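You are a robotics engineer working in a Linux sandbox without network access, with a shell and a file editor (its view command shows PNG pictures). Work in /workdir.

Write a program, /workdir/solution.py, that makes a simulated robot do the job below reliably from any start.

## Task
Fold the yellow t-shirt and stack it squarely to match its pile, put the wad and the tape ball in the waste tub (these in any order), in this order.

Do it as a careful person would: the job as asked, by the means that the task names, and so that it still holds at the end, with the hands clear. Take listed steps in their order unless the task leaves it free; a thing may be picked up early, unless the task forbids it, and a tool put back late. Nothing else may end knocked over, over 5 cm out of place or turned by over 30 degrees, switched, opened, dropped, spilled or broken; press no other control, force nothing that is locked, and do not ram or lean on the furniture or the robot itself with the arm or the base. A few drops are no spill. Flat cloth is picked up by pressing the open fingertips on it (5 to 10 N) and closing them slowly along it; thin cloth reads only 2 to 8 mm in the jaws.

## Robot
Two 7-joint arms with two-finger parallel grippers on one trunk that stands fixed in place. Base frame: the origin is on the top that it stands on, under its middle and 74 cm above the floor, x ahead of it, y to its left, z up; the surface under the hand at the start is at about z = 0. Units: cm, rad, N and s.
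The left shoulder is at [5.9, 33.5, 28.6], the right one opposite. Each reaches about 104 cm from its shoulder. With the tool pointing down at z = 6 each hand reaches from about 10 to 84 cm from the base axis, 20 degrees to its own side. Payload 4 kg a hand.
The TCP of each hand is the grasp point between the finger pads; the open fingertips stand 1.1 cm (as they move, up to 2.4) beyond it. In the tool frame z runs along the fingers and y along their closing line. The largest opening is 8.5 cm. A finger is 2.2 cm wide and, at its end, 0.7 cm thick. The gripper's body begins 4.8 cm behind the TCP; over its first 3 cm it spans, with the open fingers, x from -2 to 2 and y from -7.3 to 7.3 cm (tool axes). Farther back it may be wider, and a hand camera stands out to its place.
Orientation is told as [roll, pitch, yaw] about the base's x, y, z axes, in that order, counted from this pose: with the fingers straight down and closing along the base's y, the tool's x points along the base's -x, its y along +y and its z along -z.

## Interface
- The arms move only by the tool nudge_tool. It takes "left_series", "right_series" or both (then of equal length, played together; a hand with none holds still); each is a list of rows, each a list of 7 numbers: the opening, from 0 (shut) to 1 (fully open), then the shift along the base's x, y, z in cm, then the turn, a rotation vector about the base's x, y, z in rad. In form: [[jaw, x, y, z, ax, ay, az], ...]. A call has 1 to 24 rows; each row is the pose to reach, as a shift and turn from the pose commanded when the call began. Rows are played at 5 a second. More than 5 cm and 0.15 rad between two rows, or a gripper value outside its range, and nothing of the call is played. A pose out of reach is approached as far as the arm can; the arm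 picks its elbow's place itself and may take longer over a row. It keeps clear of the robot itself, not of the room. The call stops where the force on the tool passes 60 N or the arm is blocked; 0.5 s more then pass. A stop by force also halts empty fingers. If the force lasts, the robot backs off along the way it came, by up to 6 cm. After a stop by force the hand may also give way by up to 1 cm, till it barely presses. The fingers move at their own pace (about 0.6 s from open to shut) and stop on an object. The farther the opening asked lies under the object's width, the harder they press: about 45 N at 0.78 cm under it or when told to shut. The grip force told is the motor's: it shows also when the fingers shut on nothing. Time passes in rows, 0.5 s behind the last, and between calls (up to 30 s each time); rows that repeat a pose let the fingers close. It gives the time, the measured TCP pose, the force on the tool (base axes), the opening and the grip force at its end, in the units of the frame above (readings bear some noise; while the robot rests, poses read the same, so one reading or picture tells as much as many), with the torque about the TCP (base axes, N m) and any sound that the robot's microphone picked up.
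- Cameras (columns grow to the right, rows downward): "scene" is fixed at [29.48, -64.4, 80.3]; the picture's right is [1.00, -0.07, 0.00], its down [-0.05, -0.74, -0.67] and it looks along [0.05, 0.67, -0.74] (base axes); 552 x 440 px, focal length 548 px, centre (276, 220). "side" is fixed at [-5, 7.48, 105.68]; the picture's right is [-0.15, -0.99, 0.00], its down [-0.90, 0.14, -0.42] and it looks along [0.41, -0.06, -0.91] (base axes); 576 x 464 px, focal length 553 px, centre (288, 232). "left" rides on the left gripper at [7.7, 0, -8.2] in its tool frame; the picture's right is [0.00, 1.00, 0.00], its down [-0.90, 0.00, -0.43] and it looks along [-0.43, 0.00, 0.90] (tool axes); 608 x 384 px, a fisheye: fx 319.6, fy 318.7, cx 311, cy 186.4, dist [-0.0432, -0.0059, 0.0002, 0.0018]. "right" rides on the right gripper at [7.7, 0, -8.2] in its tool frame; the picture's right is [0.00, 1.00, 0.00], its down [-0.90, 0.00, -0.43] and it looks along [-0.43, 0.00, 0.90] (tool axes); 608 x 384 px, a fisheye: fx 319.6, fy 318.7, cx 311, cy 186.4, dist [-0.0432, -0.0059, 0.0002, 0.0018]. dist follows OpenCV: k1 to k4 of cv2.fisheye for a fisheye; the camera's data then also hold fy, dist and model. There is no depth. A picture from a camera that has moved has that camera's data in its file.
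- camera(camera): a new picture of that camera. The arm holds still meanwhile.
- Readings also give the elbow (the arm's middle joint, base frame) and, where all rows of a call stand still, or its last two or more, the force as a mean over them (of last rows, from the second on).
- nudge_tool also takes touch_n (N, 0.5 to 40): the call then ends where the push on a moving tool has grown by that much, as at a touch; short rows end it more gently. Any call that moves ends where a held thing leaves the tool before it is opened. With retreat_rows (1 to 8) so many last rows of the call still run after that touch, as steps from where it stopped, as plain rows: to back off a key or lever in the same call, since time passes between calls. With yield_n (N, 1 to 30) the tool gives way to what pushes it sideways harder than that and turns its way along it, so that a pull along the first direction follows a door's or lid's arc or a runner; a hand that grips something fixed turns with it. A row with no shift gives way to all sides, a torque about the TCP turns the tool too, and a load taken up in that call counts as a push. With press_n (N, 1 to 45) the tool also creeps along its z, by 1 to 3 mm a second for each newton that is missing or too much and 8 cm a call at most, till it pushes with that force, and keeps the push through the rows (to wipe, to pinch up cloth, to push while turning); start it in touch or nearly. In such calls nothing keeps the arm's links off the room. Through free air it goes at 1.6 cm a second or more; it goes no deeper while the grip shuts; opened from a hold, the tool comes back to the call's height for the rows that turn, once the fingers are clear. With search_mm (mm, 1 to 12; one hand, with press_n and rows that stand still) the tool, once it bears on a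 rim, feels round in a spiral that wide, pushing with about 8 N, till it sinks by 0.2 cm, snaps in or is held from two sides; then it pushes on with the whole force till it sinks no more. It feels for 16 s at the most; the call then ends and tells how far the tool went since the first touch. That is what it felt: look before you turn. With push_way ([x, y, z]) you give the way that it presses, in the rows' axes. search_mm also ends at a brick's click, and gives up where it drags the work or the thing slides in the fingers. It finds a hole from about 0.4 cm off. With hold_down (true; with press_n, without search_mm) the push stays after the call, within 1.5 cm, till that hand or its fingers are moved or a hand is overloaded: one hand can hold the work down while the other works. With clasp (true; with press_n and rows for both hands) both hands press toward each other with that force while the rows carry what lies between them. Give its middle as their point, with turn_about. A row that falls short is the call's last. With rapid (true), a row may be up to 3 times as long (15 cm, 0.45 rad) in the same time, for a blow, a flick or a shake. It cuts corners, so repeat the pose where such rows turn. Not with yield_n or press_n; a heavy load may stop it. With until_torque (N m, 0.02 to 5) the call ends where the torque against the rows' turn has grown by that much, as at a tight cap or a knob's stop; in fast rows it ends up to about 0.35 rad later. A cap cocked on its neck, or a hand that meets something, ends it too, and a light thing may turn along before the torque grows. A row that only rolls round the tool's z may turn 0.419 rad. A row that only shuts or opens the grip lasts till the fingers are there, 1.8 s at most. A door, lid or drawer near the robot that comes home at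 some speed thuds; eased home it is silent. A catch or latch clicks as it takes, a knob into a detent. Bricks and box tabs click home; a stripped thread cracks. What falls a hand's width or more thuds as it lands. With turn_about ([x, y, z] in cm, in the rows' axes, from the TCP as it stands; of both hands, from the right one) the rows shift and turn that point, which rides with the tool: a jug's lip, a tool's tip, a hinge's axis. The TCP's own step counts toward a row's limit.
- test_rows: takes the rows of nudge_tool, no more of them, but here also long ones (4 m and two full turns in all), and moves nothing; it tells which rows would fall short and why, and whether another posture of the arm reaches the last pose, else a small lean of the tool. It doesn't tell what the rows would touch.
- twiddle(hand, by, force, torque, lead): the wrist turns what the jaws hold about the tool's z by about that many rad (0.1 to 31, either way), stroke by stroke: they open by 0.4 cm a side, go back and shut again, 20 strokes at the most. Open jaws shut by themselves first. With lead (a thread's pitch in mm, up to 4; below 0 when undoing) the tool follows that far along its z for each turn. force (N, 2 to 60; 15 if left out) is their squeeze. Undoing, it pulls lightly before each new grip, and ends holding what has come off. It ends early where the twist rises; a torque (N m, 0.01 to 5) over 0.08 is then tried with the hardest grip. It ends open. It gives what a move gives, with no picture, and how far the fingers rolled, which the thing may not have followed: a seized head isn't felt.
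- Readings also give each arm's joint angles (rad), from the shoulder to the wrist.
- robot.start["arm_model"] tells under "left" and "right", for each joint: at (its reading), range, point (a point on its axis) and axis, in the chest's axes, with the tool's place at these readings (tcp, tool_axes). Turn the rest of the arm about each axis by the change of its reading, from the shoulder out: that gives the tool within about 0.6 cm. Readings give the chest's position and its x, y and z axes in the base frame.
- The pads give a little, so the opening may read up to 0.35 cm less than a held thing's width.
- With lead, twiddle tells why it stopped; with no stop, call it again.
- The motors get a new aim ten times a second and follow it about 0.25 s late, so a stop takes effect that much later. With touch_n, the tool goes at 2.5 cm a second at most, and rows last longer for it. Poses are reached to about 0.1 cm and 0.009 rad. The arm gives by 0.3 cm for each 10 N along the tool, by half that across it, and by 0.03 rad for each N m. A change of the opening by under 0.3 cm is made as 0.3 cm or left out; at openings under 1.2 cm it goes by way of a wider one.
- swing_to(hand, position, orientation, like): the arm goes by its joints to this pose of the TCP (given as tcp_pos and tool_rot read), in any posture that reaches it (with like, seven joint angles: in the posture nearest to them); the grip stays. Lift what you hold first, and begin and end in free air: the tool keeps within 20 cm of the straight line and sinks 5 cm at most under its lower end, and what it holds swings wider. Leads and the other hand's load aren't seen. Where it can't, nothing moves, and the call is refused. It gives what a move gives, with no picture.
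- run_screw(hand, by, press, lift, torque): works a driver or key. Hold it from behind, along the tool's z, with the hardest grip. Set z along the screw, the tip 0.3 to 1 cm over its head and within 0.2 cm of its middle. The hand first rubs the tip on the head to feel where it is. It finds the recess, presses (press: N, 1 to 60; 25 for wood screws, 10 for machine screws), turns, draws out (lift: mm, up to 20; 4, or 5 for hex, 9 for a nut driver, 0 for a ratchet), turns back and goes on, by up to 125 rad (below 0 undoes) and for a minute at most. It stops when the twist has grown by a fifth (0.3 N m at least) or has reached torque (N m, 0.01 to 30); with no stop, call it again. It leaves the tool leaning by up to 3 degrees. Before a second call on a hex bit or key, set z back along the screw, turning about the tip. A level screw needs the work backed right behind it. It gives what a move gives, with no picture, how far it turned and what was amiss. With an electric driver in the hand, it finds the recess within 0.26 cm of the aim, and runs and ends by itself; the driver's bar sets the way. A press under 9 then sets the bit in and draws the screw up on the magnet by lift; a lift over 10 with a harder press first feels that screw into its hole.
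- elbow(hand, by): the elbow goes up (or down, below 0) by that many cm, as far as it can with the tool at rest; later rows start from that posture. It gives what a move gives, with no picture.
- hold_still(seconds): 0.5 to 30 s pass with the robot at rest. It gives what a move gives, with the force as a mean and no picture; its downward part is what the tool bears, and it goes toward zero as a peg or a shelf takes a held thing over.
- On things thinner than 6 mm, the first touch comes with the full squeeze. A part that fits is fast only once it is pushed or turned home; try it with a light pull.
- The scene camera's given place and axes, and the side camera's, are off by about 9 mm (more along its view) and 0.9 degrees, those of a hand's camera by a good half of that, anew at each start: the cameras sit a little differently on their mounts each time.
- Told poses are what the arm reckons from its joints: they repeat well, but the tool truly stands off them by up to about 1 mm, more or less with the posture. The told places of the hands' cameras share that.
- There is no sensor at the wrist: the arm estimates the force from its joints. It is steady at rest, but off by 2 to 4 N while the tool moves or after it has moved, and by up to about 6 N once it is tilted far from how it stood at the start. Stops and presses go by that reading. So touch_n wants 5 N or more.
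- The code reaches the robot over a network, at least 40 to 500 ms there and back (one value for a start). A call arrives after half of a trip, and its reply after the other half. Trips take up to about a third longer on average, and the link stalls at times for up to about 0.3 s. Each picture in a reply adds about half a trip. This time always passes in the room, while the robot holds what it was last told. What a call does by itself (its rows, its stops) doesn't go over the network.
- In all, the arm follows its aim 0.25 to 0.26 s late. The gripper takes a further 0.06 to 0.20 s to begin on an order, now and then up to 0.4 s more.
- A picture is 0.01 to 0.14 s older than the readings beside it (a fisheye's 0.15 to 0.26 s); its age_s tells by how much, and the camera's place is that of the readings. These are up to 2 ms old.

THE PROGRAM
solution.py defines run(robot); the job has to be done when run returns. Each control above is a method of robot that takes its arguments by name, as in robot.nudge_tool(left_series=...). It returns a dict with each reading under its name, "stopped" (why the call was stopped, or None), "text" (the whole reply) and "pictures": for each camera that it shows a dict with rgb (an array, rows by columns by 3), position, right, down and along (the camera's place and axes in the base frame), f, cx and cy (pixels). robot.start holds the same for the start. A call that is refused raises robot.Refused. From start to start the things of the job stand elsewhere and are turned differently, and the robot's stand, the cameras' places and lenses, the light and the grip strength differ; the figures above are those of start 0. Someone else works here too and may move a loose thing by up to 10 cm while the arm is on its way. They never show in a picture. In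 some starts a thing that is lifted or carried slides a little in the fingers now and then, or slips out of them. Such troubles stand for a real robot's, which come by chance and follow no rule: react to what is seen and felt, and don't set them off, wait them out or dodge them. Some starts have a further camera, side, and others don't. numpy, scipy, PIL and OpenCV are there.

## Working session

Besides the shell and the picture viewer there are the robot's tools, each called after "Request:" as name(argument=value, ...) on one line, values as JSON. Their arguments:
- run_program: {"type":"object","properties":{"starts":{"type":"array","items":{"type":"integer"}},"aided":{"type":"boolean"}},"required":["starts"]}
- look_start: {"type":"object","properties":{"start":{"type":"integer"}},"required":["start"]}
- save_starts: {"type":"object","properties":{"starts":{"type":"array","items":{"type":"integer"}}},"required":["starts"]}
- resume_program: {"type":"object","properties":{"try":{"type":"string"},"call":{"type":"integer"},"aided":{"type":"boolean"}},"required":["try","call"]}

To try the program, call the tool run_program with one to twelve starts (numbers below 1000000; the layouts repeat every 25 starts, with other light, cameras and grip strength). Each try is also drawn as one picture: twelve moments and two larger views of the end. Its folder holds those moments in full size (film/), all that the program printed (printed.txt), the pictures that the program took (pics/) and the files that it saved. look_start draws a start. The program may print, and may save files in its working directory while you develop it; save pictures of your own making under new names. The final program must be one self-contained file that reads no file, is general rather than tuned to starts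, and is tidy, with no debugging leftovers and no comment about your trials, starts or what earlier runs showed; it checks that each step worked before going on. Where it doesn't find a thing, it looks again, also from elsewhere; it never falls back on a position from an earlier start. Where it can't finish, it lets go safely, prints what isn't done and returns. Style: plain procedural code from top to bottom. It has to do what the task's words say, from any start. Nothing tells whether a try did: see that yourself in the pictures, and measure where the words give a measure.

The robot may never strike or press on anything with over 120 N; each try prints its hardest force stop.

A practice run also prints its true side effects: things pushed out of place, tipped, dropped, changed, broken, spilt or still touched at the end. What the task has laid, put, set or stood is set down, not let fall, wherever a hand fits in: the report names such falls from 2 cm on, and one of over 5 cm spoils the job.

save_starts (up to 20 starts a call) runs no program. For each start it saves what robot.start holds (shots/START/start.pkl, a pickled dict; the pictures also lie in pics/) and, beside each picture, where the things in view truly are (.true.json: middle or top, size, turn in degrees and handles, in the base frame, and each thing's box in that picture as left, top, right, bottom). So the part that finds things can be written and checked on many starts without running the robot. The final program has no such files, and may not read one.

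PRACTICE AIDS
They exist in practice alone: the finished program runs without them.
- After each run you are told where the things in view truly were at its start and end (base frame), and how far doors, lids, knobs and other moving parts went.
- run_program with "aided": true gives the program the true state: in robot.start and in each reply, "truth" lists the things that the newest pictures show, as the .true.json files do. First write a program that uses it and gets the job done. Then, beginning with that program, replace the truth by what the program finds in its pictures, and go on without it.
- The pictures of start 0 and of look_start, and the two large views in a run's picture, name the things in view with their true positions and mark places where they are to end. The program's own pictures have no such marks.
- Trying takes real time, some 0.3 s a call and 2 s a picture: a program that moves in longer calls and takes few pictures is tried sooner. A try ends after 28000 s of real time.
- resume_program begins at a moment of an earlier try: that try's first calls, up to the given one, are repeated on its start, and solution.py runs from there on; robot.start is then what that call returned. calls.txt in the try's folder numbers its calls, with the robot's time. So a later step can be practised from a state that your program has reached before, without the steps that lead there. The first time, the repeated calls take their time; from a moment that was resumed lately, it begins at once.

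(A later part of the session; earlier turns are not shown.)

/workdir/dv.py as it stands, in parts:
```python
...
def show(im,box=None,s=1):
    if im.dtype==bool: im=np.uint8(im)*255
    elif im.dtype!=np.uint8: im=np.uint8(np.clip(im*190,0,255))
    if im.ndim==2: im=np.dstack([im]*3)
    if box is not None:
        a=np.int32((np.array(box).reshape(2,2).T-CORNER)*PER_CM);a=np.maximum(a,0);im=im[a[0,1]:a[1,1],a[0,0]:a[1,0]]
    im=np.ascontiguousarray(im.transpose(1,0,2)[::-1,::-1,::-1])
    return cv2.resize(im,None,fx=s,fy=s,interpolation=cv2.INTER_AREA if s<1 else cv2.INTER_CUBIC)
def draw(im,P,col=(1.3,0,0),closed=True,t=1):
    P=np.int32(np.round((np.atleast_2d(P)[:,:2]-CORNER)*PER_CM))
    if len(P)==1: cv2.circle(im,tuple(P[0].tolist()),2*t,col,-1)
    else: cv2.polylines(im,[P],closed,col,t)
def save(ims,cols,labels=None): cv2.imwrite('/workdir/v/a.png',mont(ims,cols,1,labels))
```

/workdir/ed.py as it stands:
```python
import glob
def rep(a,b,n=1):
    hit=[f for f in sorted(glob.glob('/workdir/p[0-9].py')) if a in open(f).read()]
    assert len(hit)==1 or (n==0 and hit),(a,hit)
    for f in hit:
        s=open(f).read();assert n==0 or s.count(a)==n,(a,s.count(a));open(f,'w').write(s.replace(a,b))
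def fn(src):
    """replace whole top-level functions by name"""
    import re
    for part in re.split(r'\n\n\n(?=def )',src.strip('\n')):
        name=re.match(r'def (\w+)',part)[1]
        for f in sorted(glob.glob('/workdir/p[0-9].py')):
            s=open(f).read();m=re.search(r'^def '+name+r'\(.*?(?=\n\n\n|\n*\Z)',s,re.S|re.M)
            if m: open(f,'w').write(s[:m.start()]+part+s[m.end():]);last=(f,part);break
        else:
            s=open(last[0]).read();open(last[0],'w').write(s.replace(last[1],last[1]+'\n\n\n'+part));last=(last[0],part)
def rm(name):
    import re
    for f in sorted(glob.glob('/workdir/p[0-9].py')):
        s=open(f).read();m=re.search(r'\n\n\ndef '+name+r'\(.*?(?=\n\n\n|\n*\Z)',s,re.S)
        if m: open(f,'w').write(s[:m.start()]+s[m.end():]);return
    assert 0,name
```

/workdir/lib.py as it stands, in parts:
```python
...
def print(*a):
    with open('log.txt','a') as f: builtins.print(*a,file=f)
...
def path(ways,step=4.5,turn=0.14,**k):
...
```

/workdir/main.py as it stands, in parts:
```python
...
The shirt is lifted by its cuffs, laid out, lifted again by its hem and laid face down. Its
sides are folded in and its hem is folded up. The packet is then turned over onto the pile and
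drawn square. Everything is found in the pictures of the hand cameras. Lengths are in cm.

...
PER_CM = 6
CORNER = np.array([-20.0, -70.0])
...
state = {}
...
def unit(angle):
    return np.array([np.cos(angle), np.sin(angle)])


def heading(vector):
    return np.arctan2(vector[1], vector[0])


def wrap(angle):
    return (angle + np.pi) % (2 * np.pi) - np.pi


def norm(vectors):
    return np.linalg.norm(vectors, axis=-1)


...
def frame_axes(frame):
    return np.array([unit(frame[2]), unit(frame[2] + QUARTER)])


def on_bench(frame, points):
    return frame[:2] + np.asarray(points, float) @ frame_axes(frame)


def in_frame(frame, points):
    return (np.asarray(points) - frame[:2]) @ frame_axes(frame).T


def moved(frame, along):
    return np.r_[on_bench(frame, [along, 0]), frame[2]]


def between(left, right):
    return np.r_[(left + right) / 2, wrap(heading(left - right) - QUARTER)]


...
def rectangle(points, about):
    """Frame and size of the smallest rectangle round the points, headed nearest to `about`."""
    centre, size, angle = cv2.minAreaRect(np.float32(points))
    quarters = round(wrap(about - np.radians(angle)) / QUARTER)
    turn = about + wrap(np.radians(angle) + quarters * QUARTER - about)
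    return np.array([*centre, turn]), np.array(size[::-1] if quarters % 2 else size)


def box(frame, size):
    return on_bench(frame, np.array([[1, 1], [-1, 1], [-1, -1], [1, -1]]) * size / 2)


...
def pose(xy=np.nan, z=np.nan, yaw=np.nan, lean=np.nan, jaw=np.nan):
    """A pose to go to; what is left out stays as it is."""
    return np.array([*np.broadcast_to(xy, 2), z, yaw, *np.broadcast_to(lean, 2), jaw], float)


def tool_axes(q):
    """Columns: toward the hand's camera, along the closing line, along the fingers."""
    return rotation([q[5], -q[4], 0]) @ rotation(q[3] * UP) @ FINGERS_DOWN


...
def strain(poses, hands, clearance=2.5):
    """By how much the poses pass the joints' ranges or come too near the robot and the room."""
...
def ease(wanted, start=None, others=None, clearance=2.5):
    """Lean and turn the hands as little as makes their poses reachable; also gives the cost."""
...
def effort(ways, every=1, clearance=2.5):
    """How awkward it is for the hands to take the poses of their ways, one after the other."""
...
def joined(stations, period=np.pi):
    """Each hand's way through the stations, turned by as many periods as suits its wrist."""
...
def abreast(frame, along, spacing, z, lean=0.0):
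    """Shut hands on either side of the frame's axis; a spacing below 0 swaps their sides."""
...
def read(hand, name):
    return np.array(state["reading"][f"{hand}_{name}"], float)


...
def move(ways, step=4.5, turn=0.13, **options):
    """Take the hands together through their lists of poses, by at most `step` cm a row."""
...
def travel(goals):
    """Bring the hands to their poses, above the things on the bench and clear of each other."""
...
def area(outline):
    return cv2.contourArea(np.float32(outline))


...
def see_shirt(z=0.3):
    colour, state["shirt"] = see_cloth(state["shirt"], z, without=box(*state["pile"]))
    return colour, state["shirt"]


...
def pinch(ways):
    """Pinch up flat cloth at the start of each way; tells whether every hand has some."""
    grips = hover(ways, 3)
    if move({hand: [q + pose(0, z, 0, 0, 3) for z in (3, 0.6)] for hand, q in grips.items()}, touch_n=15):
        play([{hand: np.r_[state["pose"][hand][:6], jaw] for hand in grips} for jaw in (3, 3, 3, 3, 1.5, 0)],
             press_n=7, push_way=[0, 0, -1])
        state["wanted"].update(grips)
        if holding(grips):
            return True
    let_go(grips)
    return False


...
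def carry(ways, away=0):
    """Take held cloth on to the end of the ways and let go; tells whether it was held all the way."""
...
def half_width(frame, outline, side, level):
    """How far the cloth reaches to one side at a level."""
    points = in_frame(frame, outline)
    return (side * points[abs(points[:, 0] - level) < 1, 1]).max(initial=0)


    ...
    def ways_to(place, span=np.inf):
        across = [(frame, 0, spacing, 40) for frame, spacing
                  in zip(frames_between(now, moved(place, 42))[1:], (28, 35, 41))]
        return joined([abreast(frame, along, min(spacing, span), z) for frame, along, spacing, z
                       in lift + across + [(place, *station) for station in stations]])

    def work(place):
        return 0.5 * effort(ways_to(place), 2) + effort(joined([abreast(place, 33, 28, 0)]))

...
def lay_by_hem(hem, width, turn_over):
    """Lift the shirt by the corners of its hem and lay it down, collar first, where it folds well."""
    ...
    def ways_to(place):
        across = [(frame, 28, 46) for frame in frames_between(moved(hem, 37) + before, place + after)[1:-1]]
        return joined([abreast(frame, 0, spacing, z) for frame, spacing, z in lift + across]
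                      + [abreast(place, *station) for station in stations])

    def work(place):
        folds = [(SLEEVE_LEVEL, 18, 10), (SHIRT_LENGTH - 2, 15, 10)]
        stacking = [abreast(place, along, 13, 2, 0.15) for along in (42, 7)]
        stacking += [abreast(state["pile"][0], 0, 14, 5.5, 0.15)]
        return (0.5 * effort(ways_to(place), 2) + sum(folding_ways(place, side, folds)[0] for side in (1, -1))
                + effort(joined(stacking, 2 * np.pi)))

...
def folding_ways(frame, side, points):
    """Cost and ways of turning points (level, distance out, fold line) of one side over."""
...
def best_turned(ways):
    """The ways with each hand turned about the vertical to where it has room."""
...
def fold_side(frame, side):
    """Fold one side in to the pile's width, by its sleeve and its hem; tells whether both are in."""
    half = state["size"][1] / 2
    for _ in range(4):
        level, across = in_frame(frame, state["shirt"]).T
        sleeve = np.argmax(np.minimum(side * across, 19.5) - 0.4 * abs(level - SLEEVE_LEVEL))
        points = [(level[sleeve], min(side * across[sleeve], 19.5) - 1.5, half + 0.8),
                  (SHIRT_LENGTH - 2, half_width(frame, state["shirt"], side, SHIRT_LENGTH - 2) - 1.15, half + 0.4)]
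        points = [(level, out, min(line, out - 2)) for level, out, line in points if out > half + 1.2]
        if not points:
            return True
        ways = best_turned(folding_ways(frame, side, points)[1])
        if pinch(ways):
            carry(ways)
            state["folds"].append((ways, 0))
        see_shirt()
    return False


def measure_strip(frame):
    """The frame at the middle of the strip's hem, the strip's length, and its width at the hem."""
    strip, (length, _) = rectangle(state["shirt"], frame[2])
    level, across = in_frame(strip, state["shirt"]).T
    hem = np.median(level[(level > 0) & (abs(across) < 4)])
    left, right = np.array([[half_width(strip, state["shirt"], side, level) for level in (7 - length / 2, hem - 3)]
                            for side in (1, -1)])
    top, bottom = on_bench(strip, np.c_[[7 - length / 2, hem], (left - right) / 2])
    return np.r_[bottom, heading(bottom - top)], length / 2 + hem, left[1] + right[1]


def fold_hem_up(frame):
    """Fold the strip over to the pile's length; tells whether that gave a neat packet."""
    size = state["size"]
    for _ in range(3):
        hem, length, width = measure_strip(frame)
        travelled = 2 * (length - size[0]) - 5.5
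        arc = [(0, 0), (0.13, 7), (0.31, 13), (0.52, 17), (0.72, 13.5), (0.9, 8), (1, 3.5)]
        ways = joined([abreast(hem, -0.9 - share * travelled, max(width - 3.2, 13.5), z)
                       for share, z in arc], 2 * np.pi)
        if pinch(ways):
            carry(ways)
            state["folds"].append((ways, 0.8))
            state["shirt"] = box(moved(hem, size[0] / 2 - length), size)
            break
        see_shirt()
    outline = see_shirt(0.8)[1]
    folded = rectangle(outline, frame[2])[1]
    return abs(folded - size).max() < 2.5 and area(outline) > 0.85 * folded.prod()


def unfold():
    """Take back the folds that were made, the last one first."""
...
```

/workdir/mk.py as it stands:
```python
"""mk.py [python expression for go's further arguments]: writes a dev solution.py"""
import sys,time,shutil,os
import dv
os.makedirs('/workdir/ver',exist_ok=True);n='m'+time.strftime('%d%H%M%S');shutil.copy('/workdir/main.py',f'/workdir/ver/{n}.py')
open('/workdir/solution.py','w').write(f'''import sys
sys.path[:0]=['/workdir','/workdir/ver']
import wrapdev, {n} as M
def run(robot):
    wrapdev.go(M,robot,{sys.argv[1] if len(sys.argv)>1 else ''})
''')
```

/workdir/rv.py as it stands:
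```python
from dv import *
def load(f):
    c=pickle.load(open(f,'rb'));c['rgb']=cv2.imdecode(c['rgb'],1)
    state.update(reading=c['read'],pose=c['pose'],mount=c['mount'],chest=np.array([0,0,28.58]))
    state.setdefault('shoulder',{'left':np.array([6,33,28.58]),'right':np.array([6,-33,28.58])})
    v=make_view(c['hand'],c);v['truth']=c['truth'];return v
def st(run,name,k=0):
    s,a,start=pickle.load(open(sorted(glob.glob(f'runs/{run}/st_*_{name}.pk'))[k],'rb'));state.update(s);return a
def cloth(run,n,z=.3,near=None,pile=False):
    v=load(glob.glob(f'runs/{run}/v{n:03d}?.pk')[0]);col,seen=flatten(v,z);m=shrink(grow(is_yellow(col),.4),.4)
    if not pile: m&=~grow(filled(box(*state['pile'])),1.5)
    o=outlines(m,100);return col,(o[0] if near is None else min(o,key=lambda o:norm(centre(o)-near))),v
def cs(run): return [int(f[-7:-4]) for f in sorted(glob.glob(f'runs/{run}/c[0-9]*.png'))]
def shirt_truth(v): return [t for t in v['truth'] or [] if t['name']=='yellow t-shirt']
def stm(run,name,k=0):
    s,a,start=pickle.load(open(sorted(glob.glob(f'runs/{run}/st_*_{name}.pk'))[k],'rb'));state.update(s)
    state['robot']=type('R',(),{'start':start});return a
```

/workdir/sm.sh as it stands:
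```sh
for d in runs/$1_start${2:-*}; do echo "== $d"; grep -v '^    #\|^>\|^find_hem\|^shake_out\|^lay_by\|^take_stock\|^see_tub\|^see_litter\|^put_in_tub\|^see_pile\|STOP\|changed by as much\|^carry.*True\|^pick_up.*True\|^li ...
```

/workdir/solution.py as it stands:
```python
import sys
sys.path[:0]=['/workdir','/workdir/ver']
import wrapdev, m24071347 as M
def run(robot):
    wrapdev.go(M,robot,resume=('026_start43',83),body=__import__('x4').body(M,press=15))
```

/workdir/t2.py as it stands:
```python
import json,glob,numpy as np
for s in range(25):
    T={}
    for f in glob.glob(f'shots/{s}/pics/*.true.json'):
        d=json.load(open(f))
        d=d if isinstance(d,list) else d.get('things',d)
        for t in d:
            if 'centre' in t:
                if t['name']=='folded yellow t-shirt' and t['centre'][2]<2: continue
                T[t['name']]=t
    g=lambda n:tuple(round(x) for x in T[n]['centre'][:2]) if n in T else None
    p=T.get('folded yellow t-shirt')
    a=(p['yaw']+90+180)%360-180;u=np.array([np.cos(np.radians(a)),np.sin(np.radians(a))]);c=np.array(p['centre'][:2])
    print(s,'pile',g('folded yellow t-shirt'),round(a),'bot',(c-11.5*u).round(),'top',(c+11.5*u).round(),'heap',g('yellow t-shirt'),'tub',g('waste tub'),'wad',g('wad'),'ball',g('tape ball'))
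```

View /workdir/v/a.png

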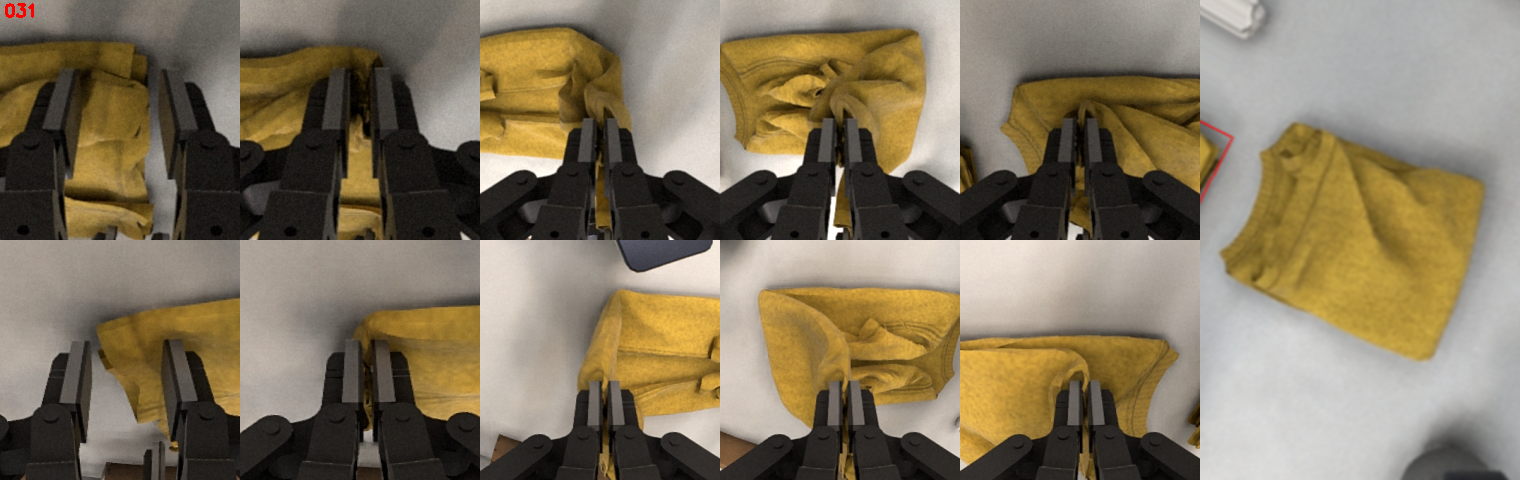

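```bash
cd /workdir && cat > t23.py <<'E'
from rv import *
import re
ims=[];lab=[]
for d in sorted(glob.glob('runs/02[67]_*')):
    run=d[5:];L=open(d+'/log.txt').read()
    ns=[int(x) for x in re.findall(r'> fold_(?:side|hem_up) at #(\d+)',L)]
    if len(ns)<3: continue
    frame=st(run,'fold_side')[0];out=[]
    for k,n in enumerate(ns[:3]):
        col,o,v=cloth(run,n,near=on_bench(frame,[22,0]));t=shirt_truth(v)[0]
        c=in_frame(frame,np.array(t['own_corners'])[:,:2]);c[:2]=c[:2][np.argsort(-c[:2,1])]
        out.append(' '.join(f'{half_width(frame,o,s,l):4.1f}' for s in(1,-1) for l in((10,23,41.5) if k==2 else (41.5,)))+f' c{c[:2].ravel().round(1)}')
        if k!=1:
            g=on_bench(frame,np.dstack(np.meshgrid(np.arange(-2,47,1/6),np.arange(-(12 if k else 22),(12 if k else 22),1/6))))
            im=cv2.remap(col,np.float32((g-CORNER)*PER_CM),None,cv2.INTER_LINEAR);im=show(im)
            if k: ims[-1]=np.hstack([ims[-1],im])
            else: ims.append(im);lab.append(run)
    print(run[:3],run[9:],out[0],'|',out[2],'top',t['top_z'])
save(ims,4,lab)
E
rm v/a.png; python t23.py
```

```text
026 33 15.8 15.8 c[ 43.6  16.   42.7 -14.2] |  8.5  9.4  9.2  9.0  8.7  8.5 c[43.7  3.2 43.1 -6.3] top 3.7
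026 37 15.7 15.9 c[ 44.2  15.7  43.  -15.5] |  9.5  9.3  6.3  8.9  9.2 10.4 c[44.9  5.4 43.4 -5.3] top 3.7
026 38 16.0 16.0 c[ 44.   15.8  43.2 -14.5] |  8.5  8.0  6.3  9.3  9.2  9.0 c[44.5  5.6 43.7 -5.6] top 3.9
026 43 15.9 15.9 c[ 43.7  15.4  43.  -14.5] |  8.4  8.3  6.6  8.8  9.0  9.7 c[44.3  5.1 44.3 -5.3] top 3.5
026 9 15.7 15.8 c[ 44.2  16.   43.6 -15.4] |  7.9  8.1  8.5  9.3  9.4 10.2 c[45.5  1.7 44.4 -5.4] top 3.9
027 10 15.8 16.2 c[ 43.5  16.1  43.1 -15.7] | 10.1  9.8  9.1  9.4  9.6 10.3 c[45.   3.6 43.9 -6.5] top 4.1
027 33 15.8 16.2 c[ 43.9  15.9  42.4 -15.5] |  7.3  8.1  8.2 10.3  9.8  9.5 c[44.   3.1 42.5 -5.9] top 4.0
027 37 15.7 16.1 c[ 43.6  15.9  43.6 -15.5] | 10.4  9.4  6.1  9.0  9.8 10.1 c[45.   5.8 42.4 -7.1] top 3.7
027 43 15.8 16.1 c[ 43.8  15.4  42.9 -16.2] |  8.0  8.3  6.9  8.2  8.5  6.4 c[43.9  5.6 42.5 -5.5] top 3.6
027 5 15.4 16.3 c[ 43.9  14.5  42.7 -15.4] | 10.8 10.4  9.9 10.4  9.6 10.8 c[44.6  4.8 43.3 -6.7] top 3.2
027 7 15.7 16.1 c[ 43.5  15.8  43.5 -16.1] |  9.5  9.9  8.8  6.6  7.3  9.9 c[44.6  3.5 43.8 -5.4] top 3.8
```

View /workdir/v/a.png

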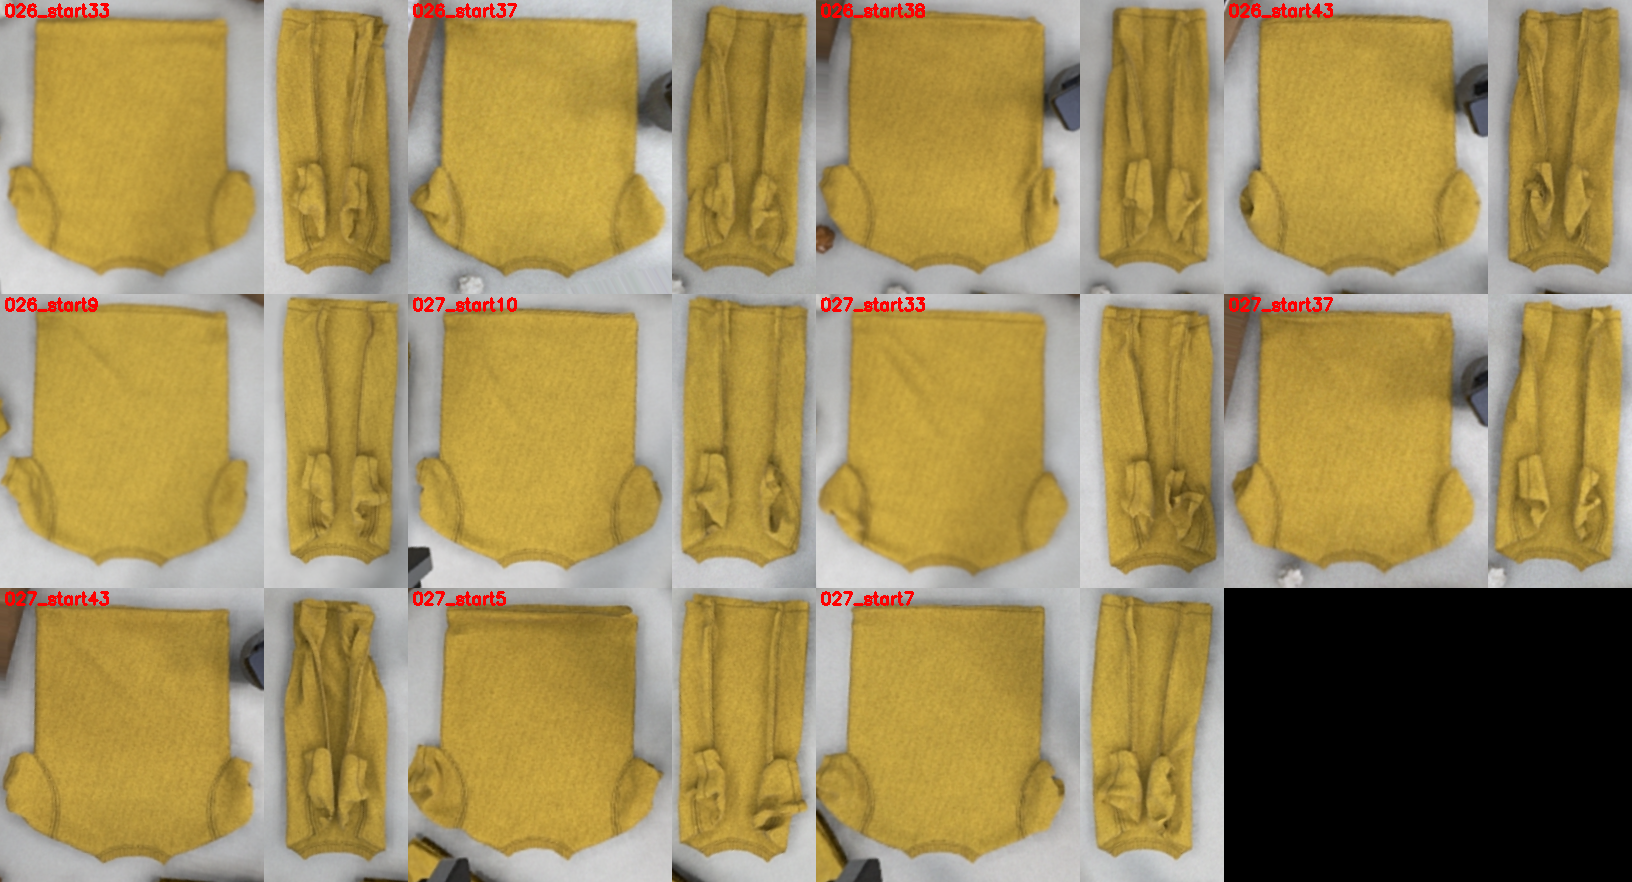

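```bash
cd /workdir && cat > t24.py <<'E'
from rv import *
for run in sys.argv[1:]:
  for k in (0,1):
    frame,side=stm(run,'fold_side',k);half=state['size'][1]/2
    level, across = in_frame(frame, state["shirt"]).T
    sleeve = np.argmax(np.minimum(side * across, 19.5) - 0.4 * abs(level - SLEEVE_LEVEL))
    points = [(level[sleeve], min(side * across[sleeve], 19.5) - 1.5, half + 0.8),
                  (SHIRT_LENGTH - 2, half_width(frame, state["shirt"], side, SHIRT_LENGTH - 2) - 1.15, half + 0.4)]
    c,w0=folding_ways(frame,side,points);w=best_turned(w0)
    s=f'{run[2:3]}_{run[9:]:2} {side:2} f{frame[:2].round()} {np.degrees(frame[2]):.0f} c{c:.1f}/{effort(w,6):.1f}'
    for h in w:
        s+=f' | {h[0]} t{np.degrees(w[h][0,3]-w0[h][0,3]):.0f}'
        for i in(0,-1):
            q=ease({x:w[x][i] for x in w})[0][h];s+=f' y{np.degrees(wrap(2*(q[3]-frame[2]))/2):.0f} l{(frame_axes(frame)@q[4:6]*[1,side]).round(1)}'
    print(s.replace('  ',' '))
E
python t24.py 026_start33 026_start37 026_start38 026_start43 027_start43 026_start9 027_start7 027_start5
```

```text
6_33 1 f[ 16. -29.] 26 c0.1/0.1 | l t0 y0 l[0. 0.] y0 l[-0.1 -0. ] | r t0 y0 l[0. 0.] y0 l[0.1 0. ]
6_33 -1 f[ 16. -29.] 26 c0.9/0.2 | r t0 y-0 l[-0.1 -0. ] y-0 l[-0.1 -0. ] | l t-225 y-46 l[0.1 0.2] y-45 l[ 0. -0.]
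6_37 1 f[34. 16.] -118 c3.3/1.2 | l t0 y0 l[ 0. -0.] y0 l[ 0. -0.] | r t45 y44 l[0.3 0.3] y41 l[0.3 0.3]
6_37 -1 f[34. 16.] -118 c0.8/0.8 | l t0 y1 l[-0.3 0. ] y0 l[ 0. -0.] | r t0 y-6 l[0.2 0. ] y0 l[ 0.3 -0. ]
6_38 1 f[34. 17.] -118 c2.7/0.9 | l t0 y0 l[0. 0.] y0 l[ 0. -0.] | r t45 y44 l[0.3 0.2] y42 l[0.3 0.2]
6_38 -1 f[34. 17.] -118 c1.1/0.7 | l t0 y2 l[-0.3 0. ] y0 l[-0. 0.] | r t180 y2 l[ 0.2 -0. ] y-1 l[ 0.3 -0. ]
6_43 1 f[31. 22.] -109 c1.4/0.3 | l t0 y0 l[0. 0.] y0 l[0. 0.] | r t45 y43 l[0.2 0.1] y43 l[0.2 0.1]
6_43 -1 f[31. 22.] -109 c0.9/0.8 | l t0 y2 l[-0.4 0. ] y0 l[-0.1 0. ] | r t180 y1 l[ 0.2 -0. ] y-2 l[ 0.2 -0. ]
7_43 1 f[37. 19.] -119 c2.7/0.5 | l t0 y0 l[0. 0.] y0 l[0. 0.] | r t-135 y50 l[0.2 0.2] y43 l[0.2 0.2]
7_43 -1 f[37. 19.] -119 c2.7/3.0 | l t0 y3 l[-0.4 0. ] y0 l[ 0. -0.] | r t-90 y-73 l[0.2 0.3] y-80 l[0.1 0.5]
6_9  1 f[ 17. -27.] 31 c0.0/0.0 | l t0 y0 l[0. 0.] y0 l[-0.1 -0. ] | r t0 y0 l[0. 0.] y0 l[0. 0.]
6_9 -1 f[ 17. -27.] 31 c0.3/0.3 | r t0 y-0 l[-0.1 -0. ] y-0 l[-0.1 -0. ] | l t0 y-4 l[0.2 0. ] y0 l[ 0. -0.]
7_7  1 f[14. -0.] -37 c0.0/0.0 | l t0 y0 l[0. 0.] y0 l[0. 0.] | r t0 y-0 l[0. 0.] y0 l[0. 0.]
7_7 -1 f[14. -0.] -37 c0.0/0.0 | l t45 y45 l[-0. 0.] y45 l[ 0. -0.] | r t0 y-0 l[-0. -0.] y0 l[ 0. -0.]
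7_5  1 f[18. -2.] -42 c0.0/0.0 | l t0 y0 l[0. 0.] y0 l[0. 0.] | r t180 y0 l[0. 0.] y0 l[0. 0.]
7_5 -1 f[18. -2.] -42 c0.1/0.0 | l t135 y-48 l[0. 0.] y-45 l[ 0. -0.] | r t0 y0 l[-0. 0.] y0 l[ 0. -0.]
```

```bash
cd /workdir && cat > t25.py <<'E'
from rv import *
names=['span<','span>','bend>','bend<','roll','axis']+[f'oth{i}' for i in range(17)]+[f'own{i}' for i in range(8)]+[f'wall{i}' for i in range(22)]+['elbwall']+[f'sunk{i}' for i in range(1,8)]+[f'parc{i}' for i in range(1,8)]
for run,k in (('026_start33',1),('026_start37',0),('027_start43',0),('027_start43',1),('027_start7',1)):
    frame,side=stm(run,'fold_side',k);half=state['size'][1]/2
    points = [(11,18, half + 0.8),(41.5,14.7, half + 0.4)]
    c,w0=folding_ways(frame,side,points);h=list(w0)[run!='027_start7']
    print(run,side,h,w0[h][[0,-1],:2].ravel(),state['walls'][1],state['parcels'][0,2].round())
    for t in (0,180,-45*side,135*side):
        w={**w0,**joined([{h:q+pose(0,0,np.radians(t),0,0)} for q in w0[h]],2*np.pi)};s=f'  t{t} {effort(w,6):.1f} {effort(w,6,4):.1f}'
        for i in(0,-1):
            e=ease({x:w[x][i] for x in w})[0];q=e[h];s+=f' | y{np.degrees(wrap(2*(q[3]-frame[2]))/2)*side:.0f} l{(frame_axes(frame)@q[4:6]*[1,side]).round(2)} tilt{tool_axes(q)[2,1]:.2f} '+','.join(f'{n}={x:.1f}' for n,x in zip(names,strain(e,[h])) if x>0.003)
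        print(s)
E
python t25.py
```

```text
026_start33 -1 left [ 59.79 -23.99  55.25 -14.89] [ 1.  0. 78.] 67.0
  t0 1.1 1.1 | y13 l[0.39 0.14] tilt0.05 span>=0.2 | y-0 l[ 0. -0.] tilt0.00 
  t180 1.1 1.1 | y13 l[0.39 0.14] tilt-0.05 span>=0.2 | y0 l[ 0. -0.] tilt0.00 
  t45 2.1 2.1 | y-54 l[0.02 0.22] tilt0.15 span>=0.2,parc1=0.5 | y-45 l[ 0. -0.] tilt0.00 
  t-135 2.1 2.1 | y-54 l[0.02 0.22] tilt-0.15 span>=0.2,parc2=0.5 | y-45 l[ 0. -0.] tilt0.00 
026_start37 1 right [ 27.26 -27.78  18.82 -23.25] [ 0.71 -0.71 53.  ] 42.0
  t0 3.5 3.5 | y29 l[0.57 0.37] tilt0.04 sunk3=0.0,parc1=0.2 | y-1 l[ 0.3  -0.01] tilt-0.00 span<=0.1
  t180 4.1 4.1 | y32 l[0.62 0.34] tilt0.03 roll=0.5,parc2=0.3 | y0 l[ 0.3  -0.03] tilt0.03 span<=0.1,roll=0.1
  t-45 18.5 18.5 | y80 l[0.26 0.23] tilt0.21 span<=1.2,parc3=0.6 | y-44 l[ 0.21 -0.21] tilt0.00 span<=0.1
  t135 8.8 8.8 | y86 l[0.23 0.15] tilt-0.21 span<=0.9,bend<=0.1,parc2=0.3,parc5=0.1 | y-45 l[ 0.23 -0.18] tilt-0.03 span<=0.1,roll=0.1
027_start43 1 right [ 29.91 -24.21  21.26 -19.42] [ 0.71 -0.71 53.  ] 42.0
  t0 2.8 2.8 | y26 l[0.54 0.32] tilt0.04 parc1=0.2 | y-0 l[ 0.16 -0.  ] tilt-0.00 bend<=0.0
  t180 2.8 2.8 | y27 l[0.55 0.31] tilt-0.02 roll=0.1,parc2=0.2 | y0 l[ 0.16 -0.01] tilt0.01 bend<=0.0,roll=0.0
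  t-45 5.4 5.4 | y-84 l[0.13 0.25] tilt0.15 span<=0.9,bend<=0.2,parc3=0.7 | y-45 l[ 0.12 -0.11] tilt0.00 bend<=0.0
  t135 4.8 4.8 | y-80 l[0.13 0.23] tilt-0.17 span<=0.4,bend<=0.5,parc2=0.2 | y-45 l[ 0.12 -0.11] tilt-0.00 bend<=0.0
027_start43 -1 right [  4.2   -9.95  12.84 -14.75] [ 0.71 -0.71 53.  ] 42.0
  t0 2.8 6.9 | y-8 l[0.16 0.06] tilt-0.08 bend<=0.4,oth2=1.7,oth3=0.4 | y-0 l[ 0.18 -0.  ] tilt0.00 span<=0.0
  t180 2.3 15.0 | y-16 l[ 0.12 -0.04] tilt-0.00 bend<=0.5,roll=0.1,oth1=1.4,oth4=0.4,oth5=0.0,oth6=0.1 | y2 l[ 0.18 -0.02] tilt-0.03 span<=0.1,roll=0.1
  t45 4.7 12.2 | y-15 l[0.17 0.08] tilt-0.12 bend<=0.3,oth2=1.1,oth3=1.1 | y-44 l[ 0.15 -0.14] tilt-0.00 span<=0.0
  t-135 1.8 4.3 | y-31 l[ 0.15 -0.  ] tilt0.07 bend<=0.2,oth1=0.2,oth4=0.8 | y-44 l[ 0.15 -0.14] tilt0.00 span<=0.0
027_start7 -1 left [ 12.26 -21.38  21.75  -8.62] [ 1.    0.   77.75] 67.0
  t0 0.1 0.6 | y3 l[0.13 0.02] tilt0.01 oth1=0.2 | y-0 l[ 0. -0.] tilt0.00 
  t180 0.1 0.6 | y3 l[0.13 0.02] tilt-0.01 oth2=0.2 | y-0 l[ 0. -0.] tilt0.00 
  t45 0.0 0.1 | y-45 l[-0.02  0.02] tilt0.00 oth8=0.0 | y-45 l[ 0. -0.] tilt0.00 
  t-135 0.0 0.3 | y-45 l[-0.02  0.02] tilt-0.00 oth3=0.0,oth8=0.0 | y-45 l[ 0. -0.] tilt0.00 
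```

```bash
cd /workdir && mkdir -p bak/r027 && cp p?.py bak/r027/ && python - <<'E'
from ed import *
fn('''
def best_turned(ways):
    """The ways with each hand's camera on the side where it has room."""
    for hand, way in list(ways.items()):
        choices = [{**ways, **joined([{hand: q + pose(0, 0, turn, 0, 0)} for q in way], 2 * np.pi)}
                   for turn in (0, np.pi)]
        ways = min(choices, key=lambda turned: effort(turned, 6, 4))
    return ways
''')
E
cat > x5.py <<'E'
import numpy as np,cv2
def body(M,z=1.6):
    def f(frame,side):
        S=M.state;pose=M.pose
        for side in (1,-1):
            M.fold_side(frame,side)
            ways=S['folds'][-1][0];out=side*M.unit(frame[2]+M.QUARTER)
            M.travel({h:pose(w[-1][:2],14,w[-1][3],0,0) for h,w in ways.items()})
            M.move({h:[pose(w[-1][:2]+d*out,zz,jaw=0) for d,zz in ((5,5),(5,z),(-2.5,z),(-2.5,10))] for h,w in ways.items()},step=2)
            M.see_shirt()
    return f
E
cat > em2.py <<'E'
from rv import *
ims=[];lab=[]
for r in sys.argv[1:]:
    d=glob.glob(f'runs/{r}*')[0];run=d[5:]
    frame=st(run,'fold_side')[0]
    for n in cs(run):
        col,o,v=cloth(run,n,near=on_bench(frame,[22,0]));t=shirt_truth(v)
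        g=on_bench(frame,np.dstack(np.meshgrid(np.arange(-2,47,1/9),np.arange(-19,19,1/9))))
        ims.append(show(cv2.remap(col,np.float32((g-CORNER)*PER_CM),None,cv2.INTER_CUBIC)));lab.append(f"{r} {n} {t[0]['top_z'] if t else ''}")
if os.path.exists('v/a.png'): os.remove('v/a.png')
save(ims,min(len(ims),5 if len(ims)%4 else 4),lab)
E
python mk.py "resume=('026_start43',57),body=__import__('x5').body(M)"
```

```text
(no output)
```

Request:
resume_program(try="026_start43", call=57, aided=true)

```text
start 43: the program ran to its end; ended at 448 s after 46 calls; force stops 0; side effects: none; picture: runs/032_start43/film.png
truly, at the start (base frame, cm): yellow t-shirt middle [9.1, -13.4, 3.2], its own corners (two of the hem, then the upper outer ends) [[3.3, -8.0, 0.1], [8.9, -12.7, 0.1], [5.2, -23.8, 0.1], [11.0, -4.2, 0.1]], the middle of its top edge [13.2, -21.1, 0.5], 20% lying open; wad middle [47.8, 20.5, 1.8], turned 116.0 degrees; waste tub top [57.1, 38.7, 0.4], turned -135.0 degrees; tape ball middle [58.5, 10.4, 1.7], turned -163.0 degrees; folded yellow t-shirt middle [30.6, 34.5, 3.1], turned -118.0 degrees; folded yellow t-shirt middle [31.0, 35.2, 1.0], turned -120.0 degrees; waste tub middle [57.1, 38.7, 3.0], turned -135.0 degrees; returned parcel middle [58.4, -8.9, 3.0], turned -136.0 degrees; returned parcel middle [38.6, -28.7, 3.8], turned -134.0 degrees
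truly, at the end (base frame, cm): yellow t-shirt middle [23.1, 1.4, 0.8], its own corners (two of the hem, then the upper outer ends) [[18.0, -19.8, 2.5], [14.4, -18.5, 2.4], [25.1, 8.9, 2.3], [27.0, 7.4, 3.0]], the middle of its top edge [29.2, 20.1, 0.2], 50% lying open; wad middle [47.8, 20.5, 1.8], turned 116.0 degrees; waste tub top [57.1, 38.7, 0.4], turned -135.0 degrees; tape ball middle [58.5, 10.4, 1.7], turned -163.0 degrees; folded yellow t-shirt middle [30.6, 34.5, 3.1], turned -118.0 degrees; folded yellow t-shirt middle [31.0, 35.2, 1.0], turned -120.0 degrees; waste tub middle [57.1, 38.7, 3.0], turned -135.0 degrees
```

```bash
cd /workdir; bash sm.sh 032; python em2.py 032
```

```text
== runs/032_start43
pinch True #62 [0.33, 0.28];fold_side True #69;pinch True #84 [0.68, 0.25];fold_side True #92;END wall 227;
```

View /workdir/v/a.png

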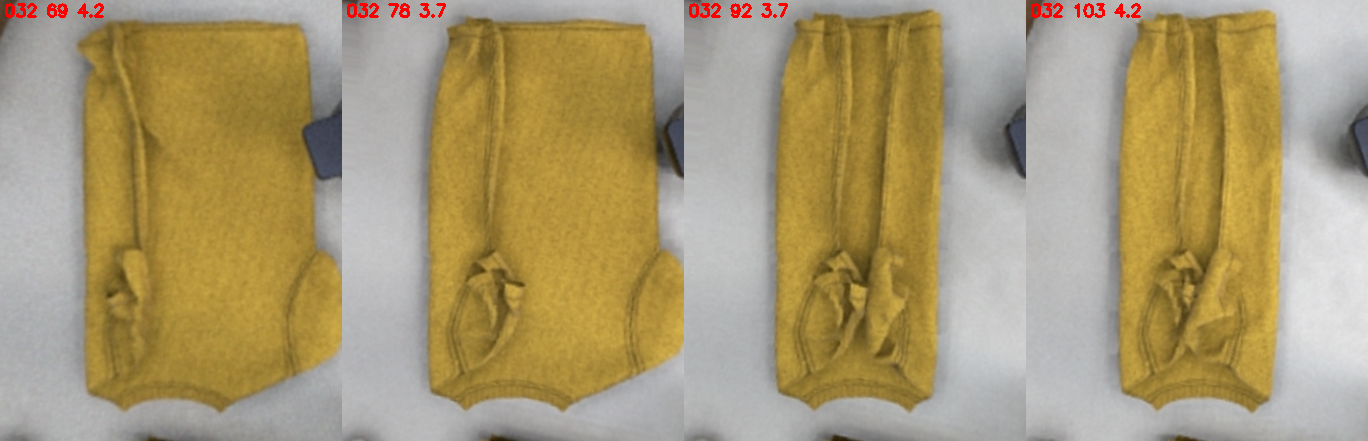

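```bash
cd /workdir && cat > x5.py <<'E'
import numpy as np,cv2
def body(M,t0=45,t1=-20,more=0.4,sides=(1,)):
    def f(frame,side):
        S=M.state;pose=M.pose;bt=M.best_turned
        def best_turned(ways):
            if side==1:
                w=ways['right'];w[:,3]+=np.radians(np.interp(range(7),[0,4],[t0,t1]));w[0,:2]+=more*M.unit(frame[2]+M.QUARTER)
            return bt(ways)
        M.best_turned=best_turned
        for side in sides:
            M.fold_side(frame,side)
    return f
E
python mk.py "resume=('026_start43',57),body=__import__('x5').body(M)"
```

```text
(no output)
```

Request:
resume_program(try="026_start43", call=57, aided=true)

```text
start 43: the program ran to its end; ended at 315 s after 12 calls; force stops 0; side effects: none; picture: runs/033_start43/film.png
truly, at the start (base frame, cm): yellow t-shirt middle [9.1, -13.4, 3.2], its own corners (two of the hem, then the upper outer ends) [[3.3, -8.0, 0.1], [8.9, -12.7, 0.1], [5.2, -23.8, 0.1], [11.0, -4.2, 0.1]], the middle of its top edge [13.2, -21.1, 0.5], 20% lying open; wad middle [47.8, 20.5, 1.8], turned 116.0 degrees; waste tub top [57.1, 38.7, 0.4], turned -135.0 degrees; tape ball middle [58.5, 10.4, 1.7], turned -163.0 degrees; folded yellow t-shirt middle [30.6, 34.5, 3.1], turned -118.0 degrees; folded yellow t-shirt middle [31.0, 35.2, 1.0], turned -120.0 degrees; waste tub middle [57.1, 38.7, 3.0], turned -135.0 degrees; returned parcel middle [58.4, -8.9, 3.0], turned -136.0 degrees; returned parcel middle [38.6, -28.7, 3.8], turned -134.0 degrees
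truly, at the end (base frame, cm): yellow t-shirt middle [21.4, 2.2, 0.7], its own corners (two of the hem, then the upper outer ends) [[21.7, -21.3, 2.0], [3.2, -13.8, 0.2], [10.0, 14.7, 0.8], [30.1, 6.8, 3.5]], the middle of its top edge [29.7, 20.0, 0.2], 71% lying open; wad middle [47.8, 20.5, 1.8], turned 116.0 degrees; waste tub top [57.1, 38.7, 0.4], turned -135.0 degrees; tape ball middle [58.5, 10.4, 1.7], turned -163.0 degrees; returned parcel middle [38.6, -28.7, 3.8], turned -134.0 degrees; returned parcel middle [58.4, -8.9, 3.0], turned -136.0 degrees; returned parcel middle [19.5, -47.8, 2.8], turned -133.0 degrees
```

```bash
cd /workdir; bash sm.sh 033; python em2.py 033
```

```text
== runs/033_start43
pinch True #62 [0.33, 0.53];fold_side True #69;END wall 103;
```

View /workdir/v/a.png

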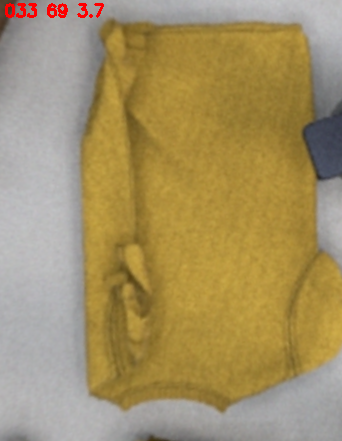

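```bash
cd /workdir && cat > t26.py <<'E'
from rv import *
import re
ims=[];lab=[]
fw=M.folding_ways;bp=M.best_place
M.pinch=lambda w:False
for run in ('026_start37','026_start38','027_start43','026_start33'):
    L=open(f'runs/{run}/log.txt').read()
    m=re.findall(r'lay_by_hem\(\[(.*?)\], ([\d.]+)',L)[-1];hem=np.array(m[0].split(),float)
    stm(run,'spread_shirt');im=np.dstack([np.clip(state['room']/8+.5,0,1)*(state['room']>0)]*3).astype(np.float32).copy()
    for k,c in((1,(1.3,0,0)),(3,(0,0,1.3))):
        M.folding_ways=lambda *a:(k*fw(*a)[0],0)
        def b(foot,stn,work):
            p=bp(foot,stn,work);draw(im,on_bench(p,foot),c)
            print(run,k,p,[round(fw(p,s,[(10,18,10),(41.5,15,10)])[0],1) for s in(1,-1)],round(work(p),1));return p
        M.best_place=b;t=time.time();M.lay_by_hem(hem,float(m[1]),False)
    ims.append(show(im,[-20,70,-50,60],.7));lab.append(run)
os.remove('v/a.png');save(ims,4,lab)
E
python t26.py
```

```text
026_start37 1 [35.   15.   -2.09] [np.float64(4.2), np.float64(0.8)] 7.2
026_start37 3 [35.   16.   -2.09] [np.float64(3.4), np.float64(1.3)] 16.3
026_start38 1 [35.   16.   -2.09] [np.float64(3.4), np.float64(1.3)] 6.7
026_start38 3 [35.   16.   -2.09] [np.float64(3.4), np.float64(1.3)] 16.0
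027_start43 1 [38.   19.   -2.09] [np.float64(3.2), np.float64(3.7)] 8.1
027_start43 3 [31.2  22.14 -1.9 ] [np.float64(1.7), np.float64(1.0)] 9.3
026_start33 1 [ 15.3  -28.41   0.44] [np.float64(0.1), np.float64(1.0)] 1.9
026_start33 3 [ 21.5  -34.5    0.87] [np.float64(0.2), np.float64(0.0)] 3.6
```

View /workdir/v/a.png

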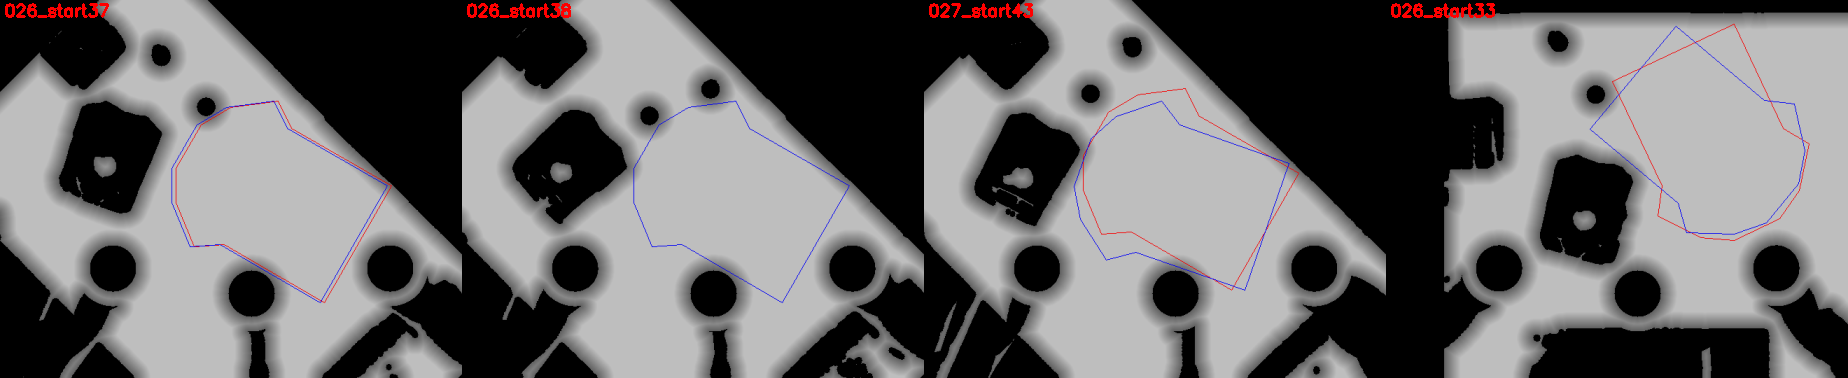

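```bash
cd /workdir && python - <<'E'
from ed import *
rep('''        return (0.5 * effort(ways_to(place), 2) + sum(folding_ways(place, side, folds)[0] for side in (1, -1))
                + effort(joined(stacking, 2 * np.pi)))''','''        return (0.5 * effort(ways_to(place), 2) + effort(joined(stacking, 2 * np.pi))
                + 3 * sum(folding_ways(place, side, folds)[0] for side in (1, -1)))''')
rep("if out > half + 1.2]","if out > half + 0.6]")
rep("press_n=7","press_n=9")
fn('''
def measure_strip(frame):
    """The frame at the middle of the strip's hem, the strip's length, and the hem's two corners."""
    strip, (length, _) = rectangle(state["shirt"], frame[2])
    level, across = in_frame(strip, state["shirt"]).T
    hem = np.median(level[(level > 0) & (abs(across) < 4)])
    chest, waist = (on_bench(strip, [along, sum(side * half_width(strip, state["shirt"], side, along) / 2
                                                for side in (1, -1))]) for along in (7 - length / 2, 4))
    axis = np.r_[waist, heading(waist - chest)]
    return moved(axis, hem - 4), length / 2 + hem, state["shirt"][np.argmax([level + across, level - across], 1)]


def fold_hem_up(frame):
    """Fold the strip over to the pile's length; tells whether that gave a neat packet."""
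    size = state["size"]
    for attempt in range(3):
        hem, length, (left, right) = measure_strip(frame)
        inset = 1.2 + 0.6 * attempt
        spacing, travelled = max(norm(left - right) - 2 * inset, 12.8), 2 * (length - size[0] - inset) - 3.7
        arc = [(0.13, 7), (0.31, 13), (0.52, 17), (0.72, 13.5), (0.9, 8), (1, 3.5)]
        stations = [(between(left, right), 0, 0)] + [(hem, share * travelled, z) for share, z in arc]
        ways = joined([abreast(end, -inset - back, spacing, z, 0.15) for end, back, z in stations], 2 * np.pi)
        if pinch(ways):
            carry(ways)
            state["folds"].append((ways, 0.8))
            state["shirt"] = box(moved(hem, size[0] / 2 - length), size)
            break
        see_shirt()
    outline = see_shirt(0.8)[1]
    folded = rectangle(outline, frame[2])[1]
    return abs(folded - size).max() < 2.5 and area(outline) > 0.85 * folded.prod()
''')
rep('''The packet is then turned over onto the pile and
drawn square. Everything is found in the pictures of the hand cameras. Lengths are in cm.''','''The packet is then turned over onto the pile.
Everything is found in the pictures of the hand cameras. Lengths are in cm.''')
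E
python mk.py "limit=5,body=__import__('x3').body(M)"; python t2.py | head -30
```

```text
0 pile (26, 18) -2 bot [14. 19.] top [37. 18.] heap (31, -28) tub (33, 43) wad (48, 5) ball (47, 31)
1 pile (20, 52) 9 bot [ 8. 50.] top [31. 53.] heap (35, 2) tub (38, 73) wad (57, 34) ball (63, 46)
2 pile (29, 32) 23 bot [18. 27.] top [39. 36.] heap (40, -19) tub (38, 53) wad (54, 27) ball (49, 40)
3 pile (27, 19) 30 bot [17. 13.] top [37. 25.] heap (44, -29) tub (38, 43) wad (48, 14) ball (53, 30)
4 pile (28, 37) 26 bot [18. 32.] top [39. 42.] heap (43, -10) tub (38, 63) wad (61, 28) ball (56, 42)
5 pile (24, 14) 18 bot [13. 11.] top [35. 18.] heap (33, -30) tub (38, 43) wad (43, 11) ball (56, 11)
6 pile (28, 43) -5 bot [16. 44.] top [39. 42.] heap (41, 1) tub (38, 73) wad (54, 67) ball (48, 35)
7 pile (27, 20) 0 bot [16. 20.] top [39. 20.] heap (32, -30) tub (38, 43) wad (58, 24) ball (48, 13)
8 pile (21, 12) -15 bot [10. 15.] top [33.  9.] heap (39, -34) tub (38, 38) wad (47, 10) ball (60, 19)
9 pile (22, 14) -16 bot [11. 17.] top [33. 10.] heap (34, -28) tub (38, 43) wad (46, 30) ball (45, 21)
10 pile (28, 17) 23 bot [17. 13.] top [38. 21.] heap (44, -25) tub (38, 48) wad (46, 18) ball (50, 26)
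11 pile (26, 26) 5 bot [14. 25.] top [37. 27.] heap (39, -19) tub (38, 53) wad (57, 39) ball (47, 23)
12 pile (33, 33) -21 bot [23. 37.] top [44. 29.] heap (10, -14) tub (57, 39) wad (45, 11) ball (56, 22)
13 pile (31, 33) -48 bot [23. 42.] top [39. 25.] heap (9, -12) tub (57, 39) wad (42, 15) ball (49, 1)
14 pile (22, 15) 4 bot [10. 14.] top [33. 16.] heap (42, -28) tub (38, 43) wad (48, 13) ball (58, 19)
15 pile (22, 12) 18 bot [11.  8.] top [33. 15.] heap (34, -29) tub (38, 43) wad (51, 19) ball (54, 8)
16 pile (28, 17) -23 bot [17. 21.] top [38. 12.] heap (34, -34) tub (33, 38) wad (52, 2) ball (55, 21)
17 pile (21, 52) 6 bot [10. 51.] top [33. 53.] heap (39, 2) tub (38, 73) wad (53, 42) ball (49, 54)
18 pile (31, 34) -28 bot [20. 40.] top [41. 29.] heap (9, -13) tub (57, 39) wad (48, 20) ball (58, 10)
19 pile (30, 19) -18 bot [19. 23.] top [41. 16.] heap (42, -28) tub (38, 43) wad (58, 23) ball (49, 23)
20 pile (26, 16) 10 bot [14. 14.] top [37. 18.] heap (30, -24) tub (33, 48) wad (48, 18) ball (40, 33)
21 pile (27, 18) -21 bot [16. 23.] top [38. 14.] heap (45, -29) tub (38, 43) wad (46, 10) ball (56, 11)
22 pile (29, 33) 7 bot [17. 32.] top [40. 34.] heap (34, -19) tub (38, 53) wad (56, 22) ball (60, 34)
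23 pile (26, 18) 8 bot [15. 17.] top [38. 20.] heap (42, -28) tub (38, 43) wad (49, 28) ball (53, 18)
24 pile (28, 20) -23 bot [17. 25.] top [38. 16.] heap (43, -29) tub (38, 43) wad (48, 4) ball (53, 27)
```

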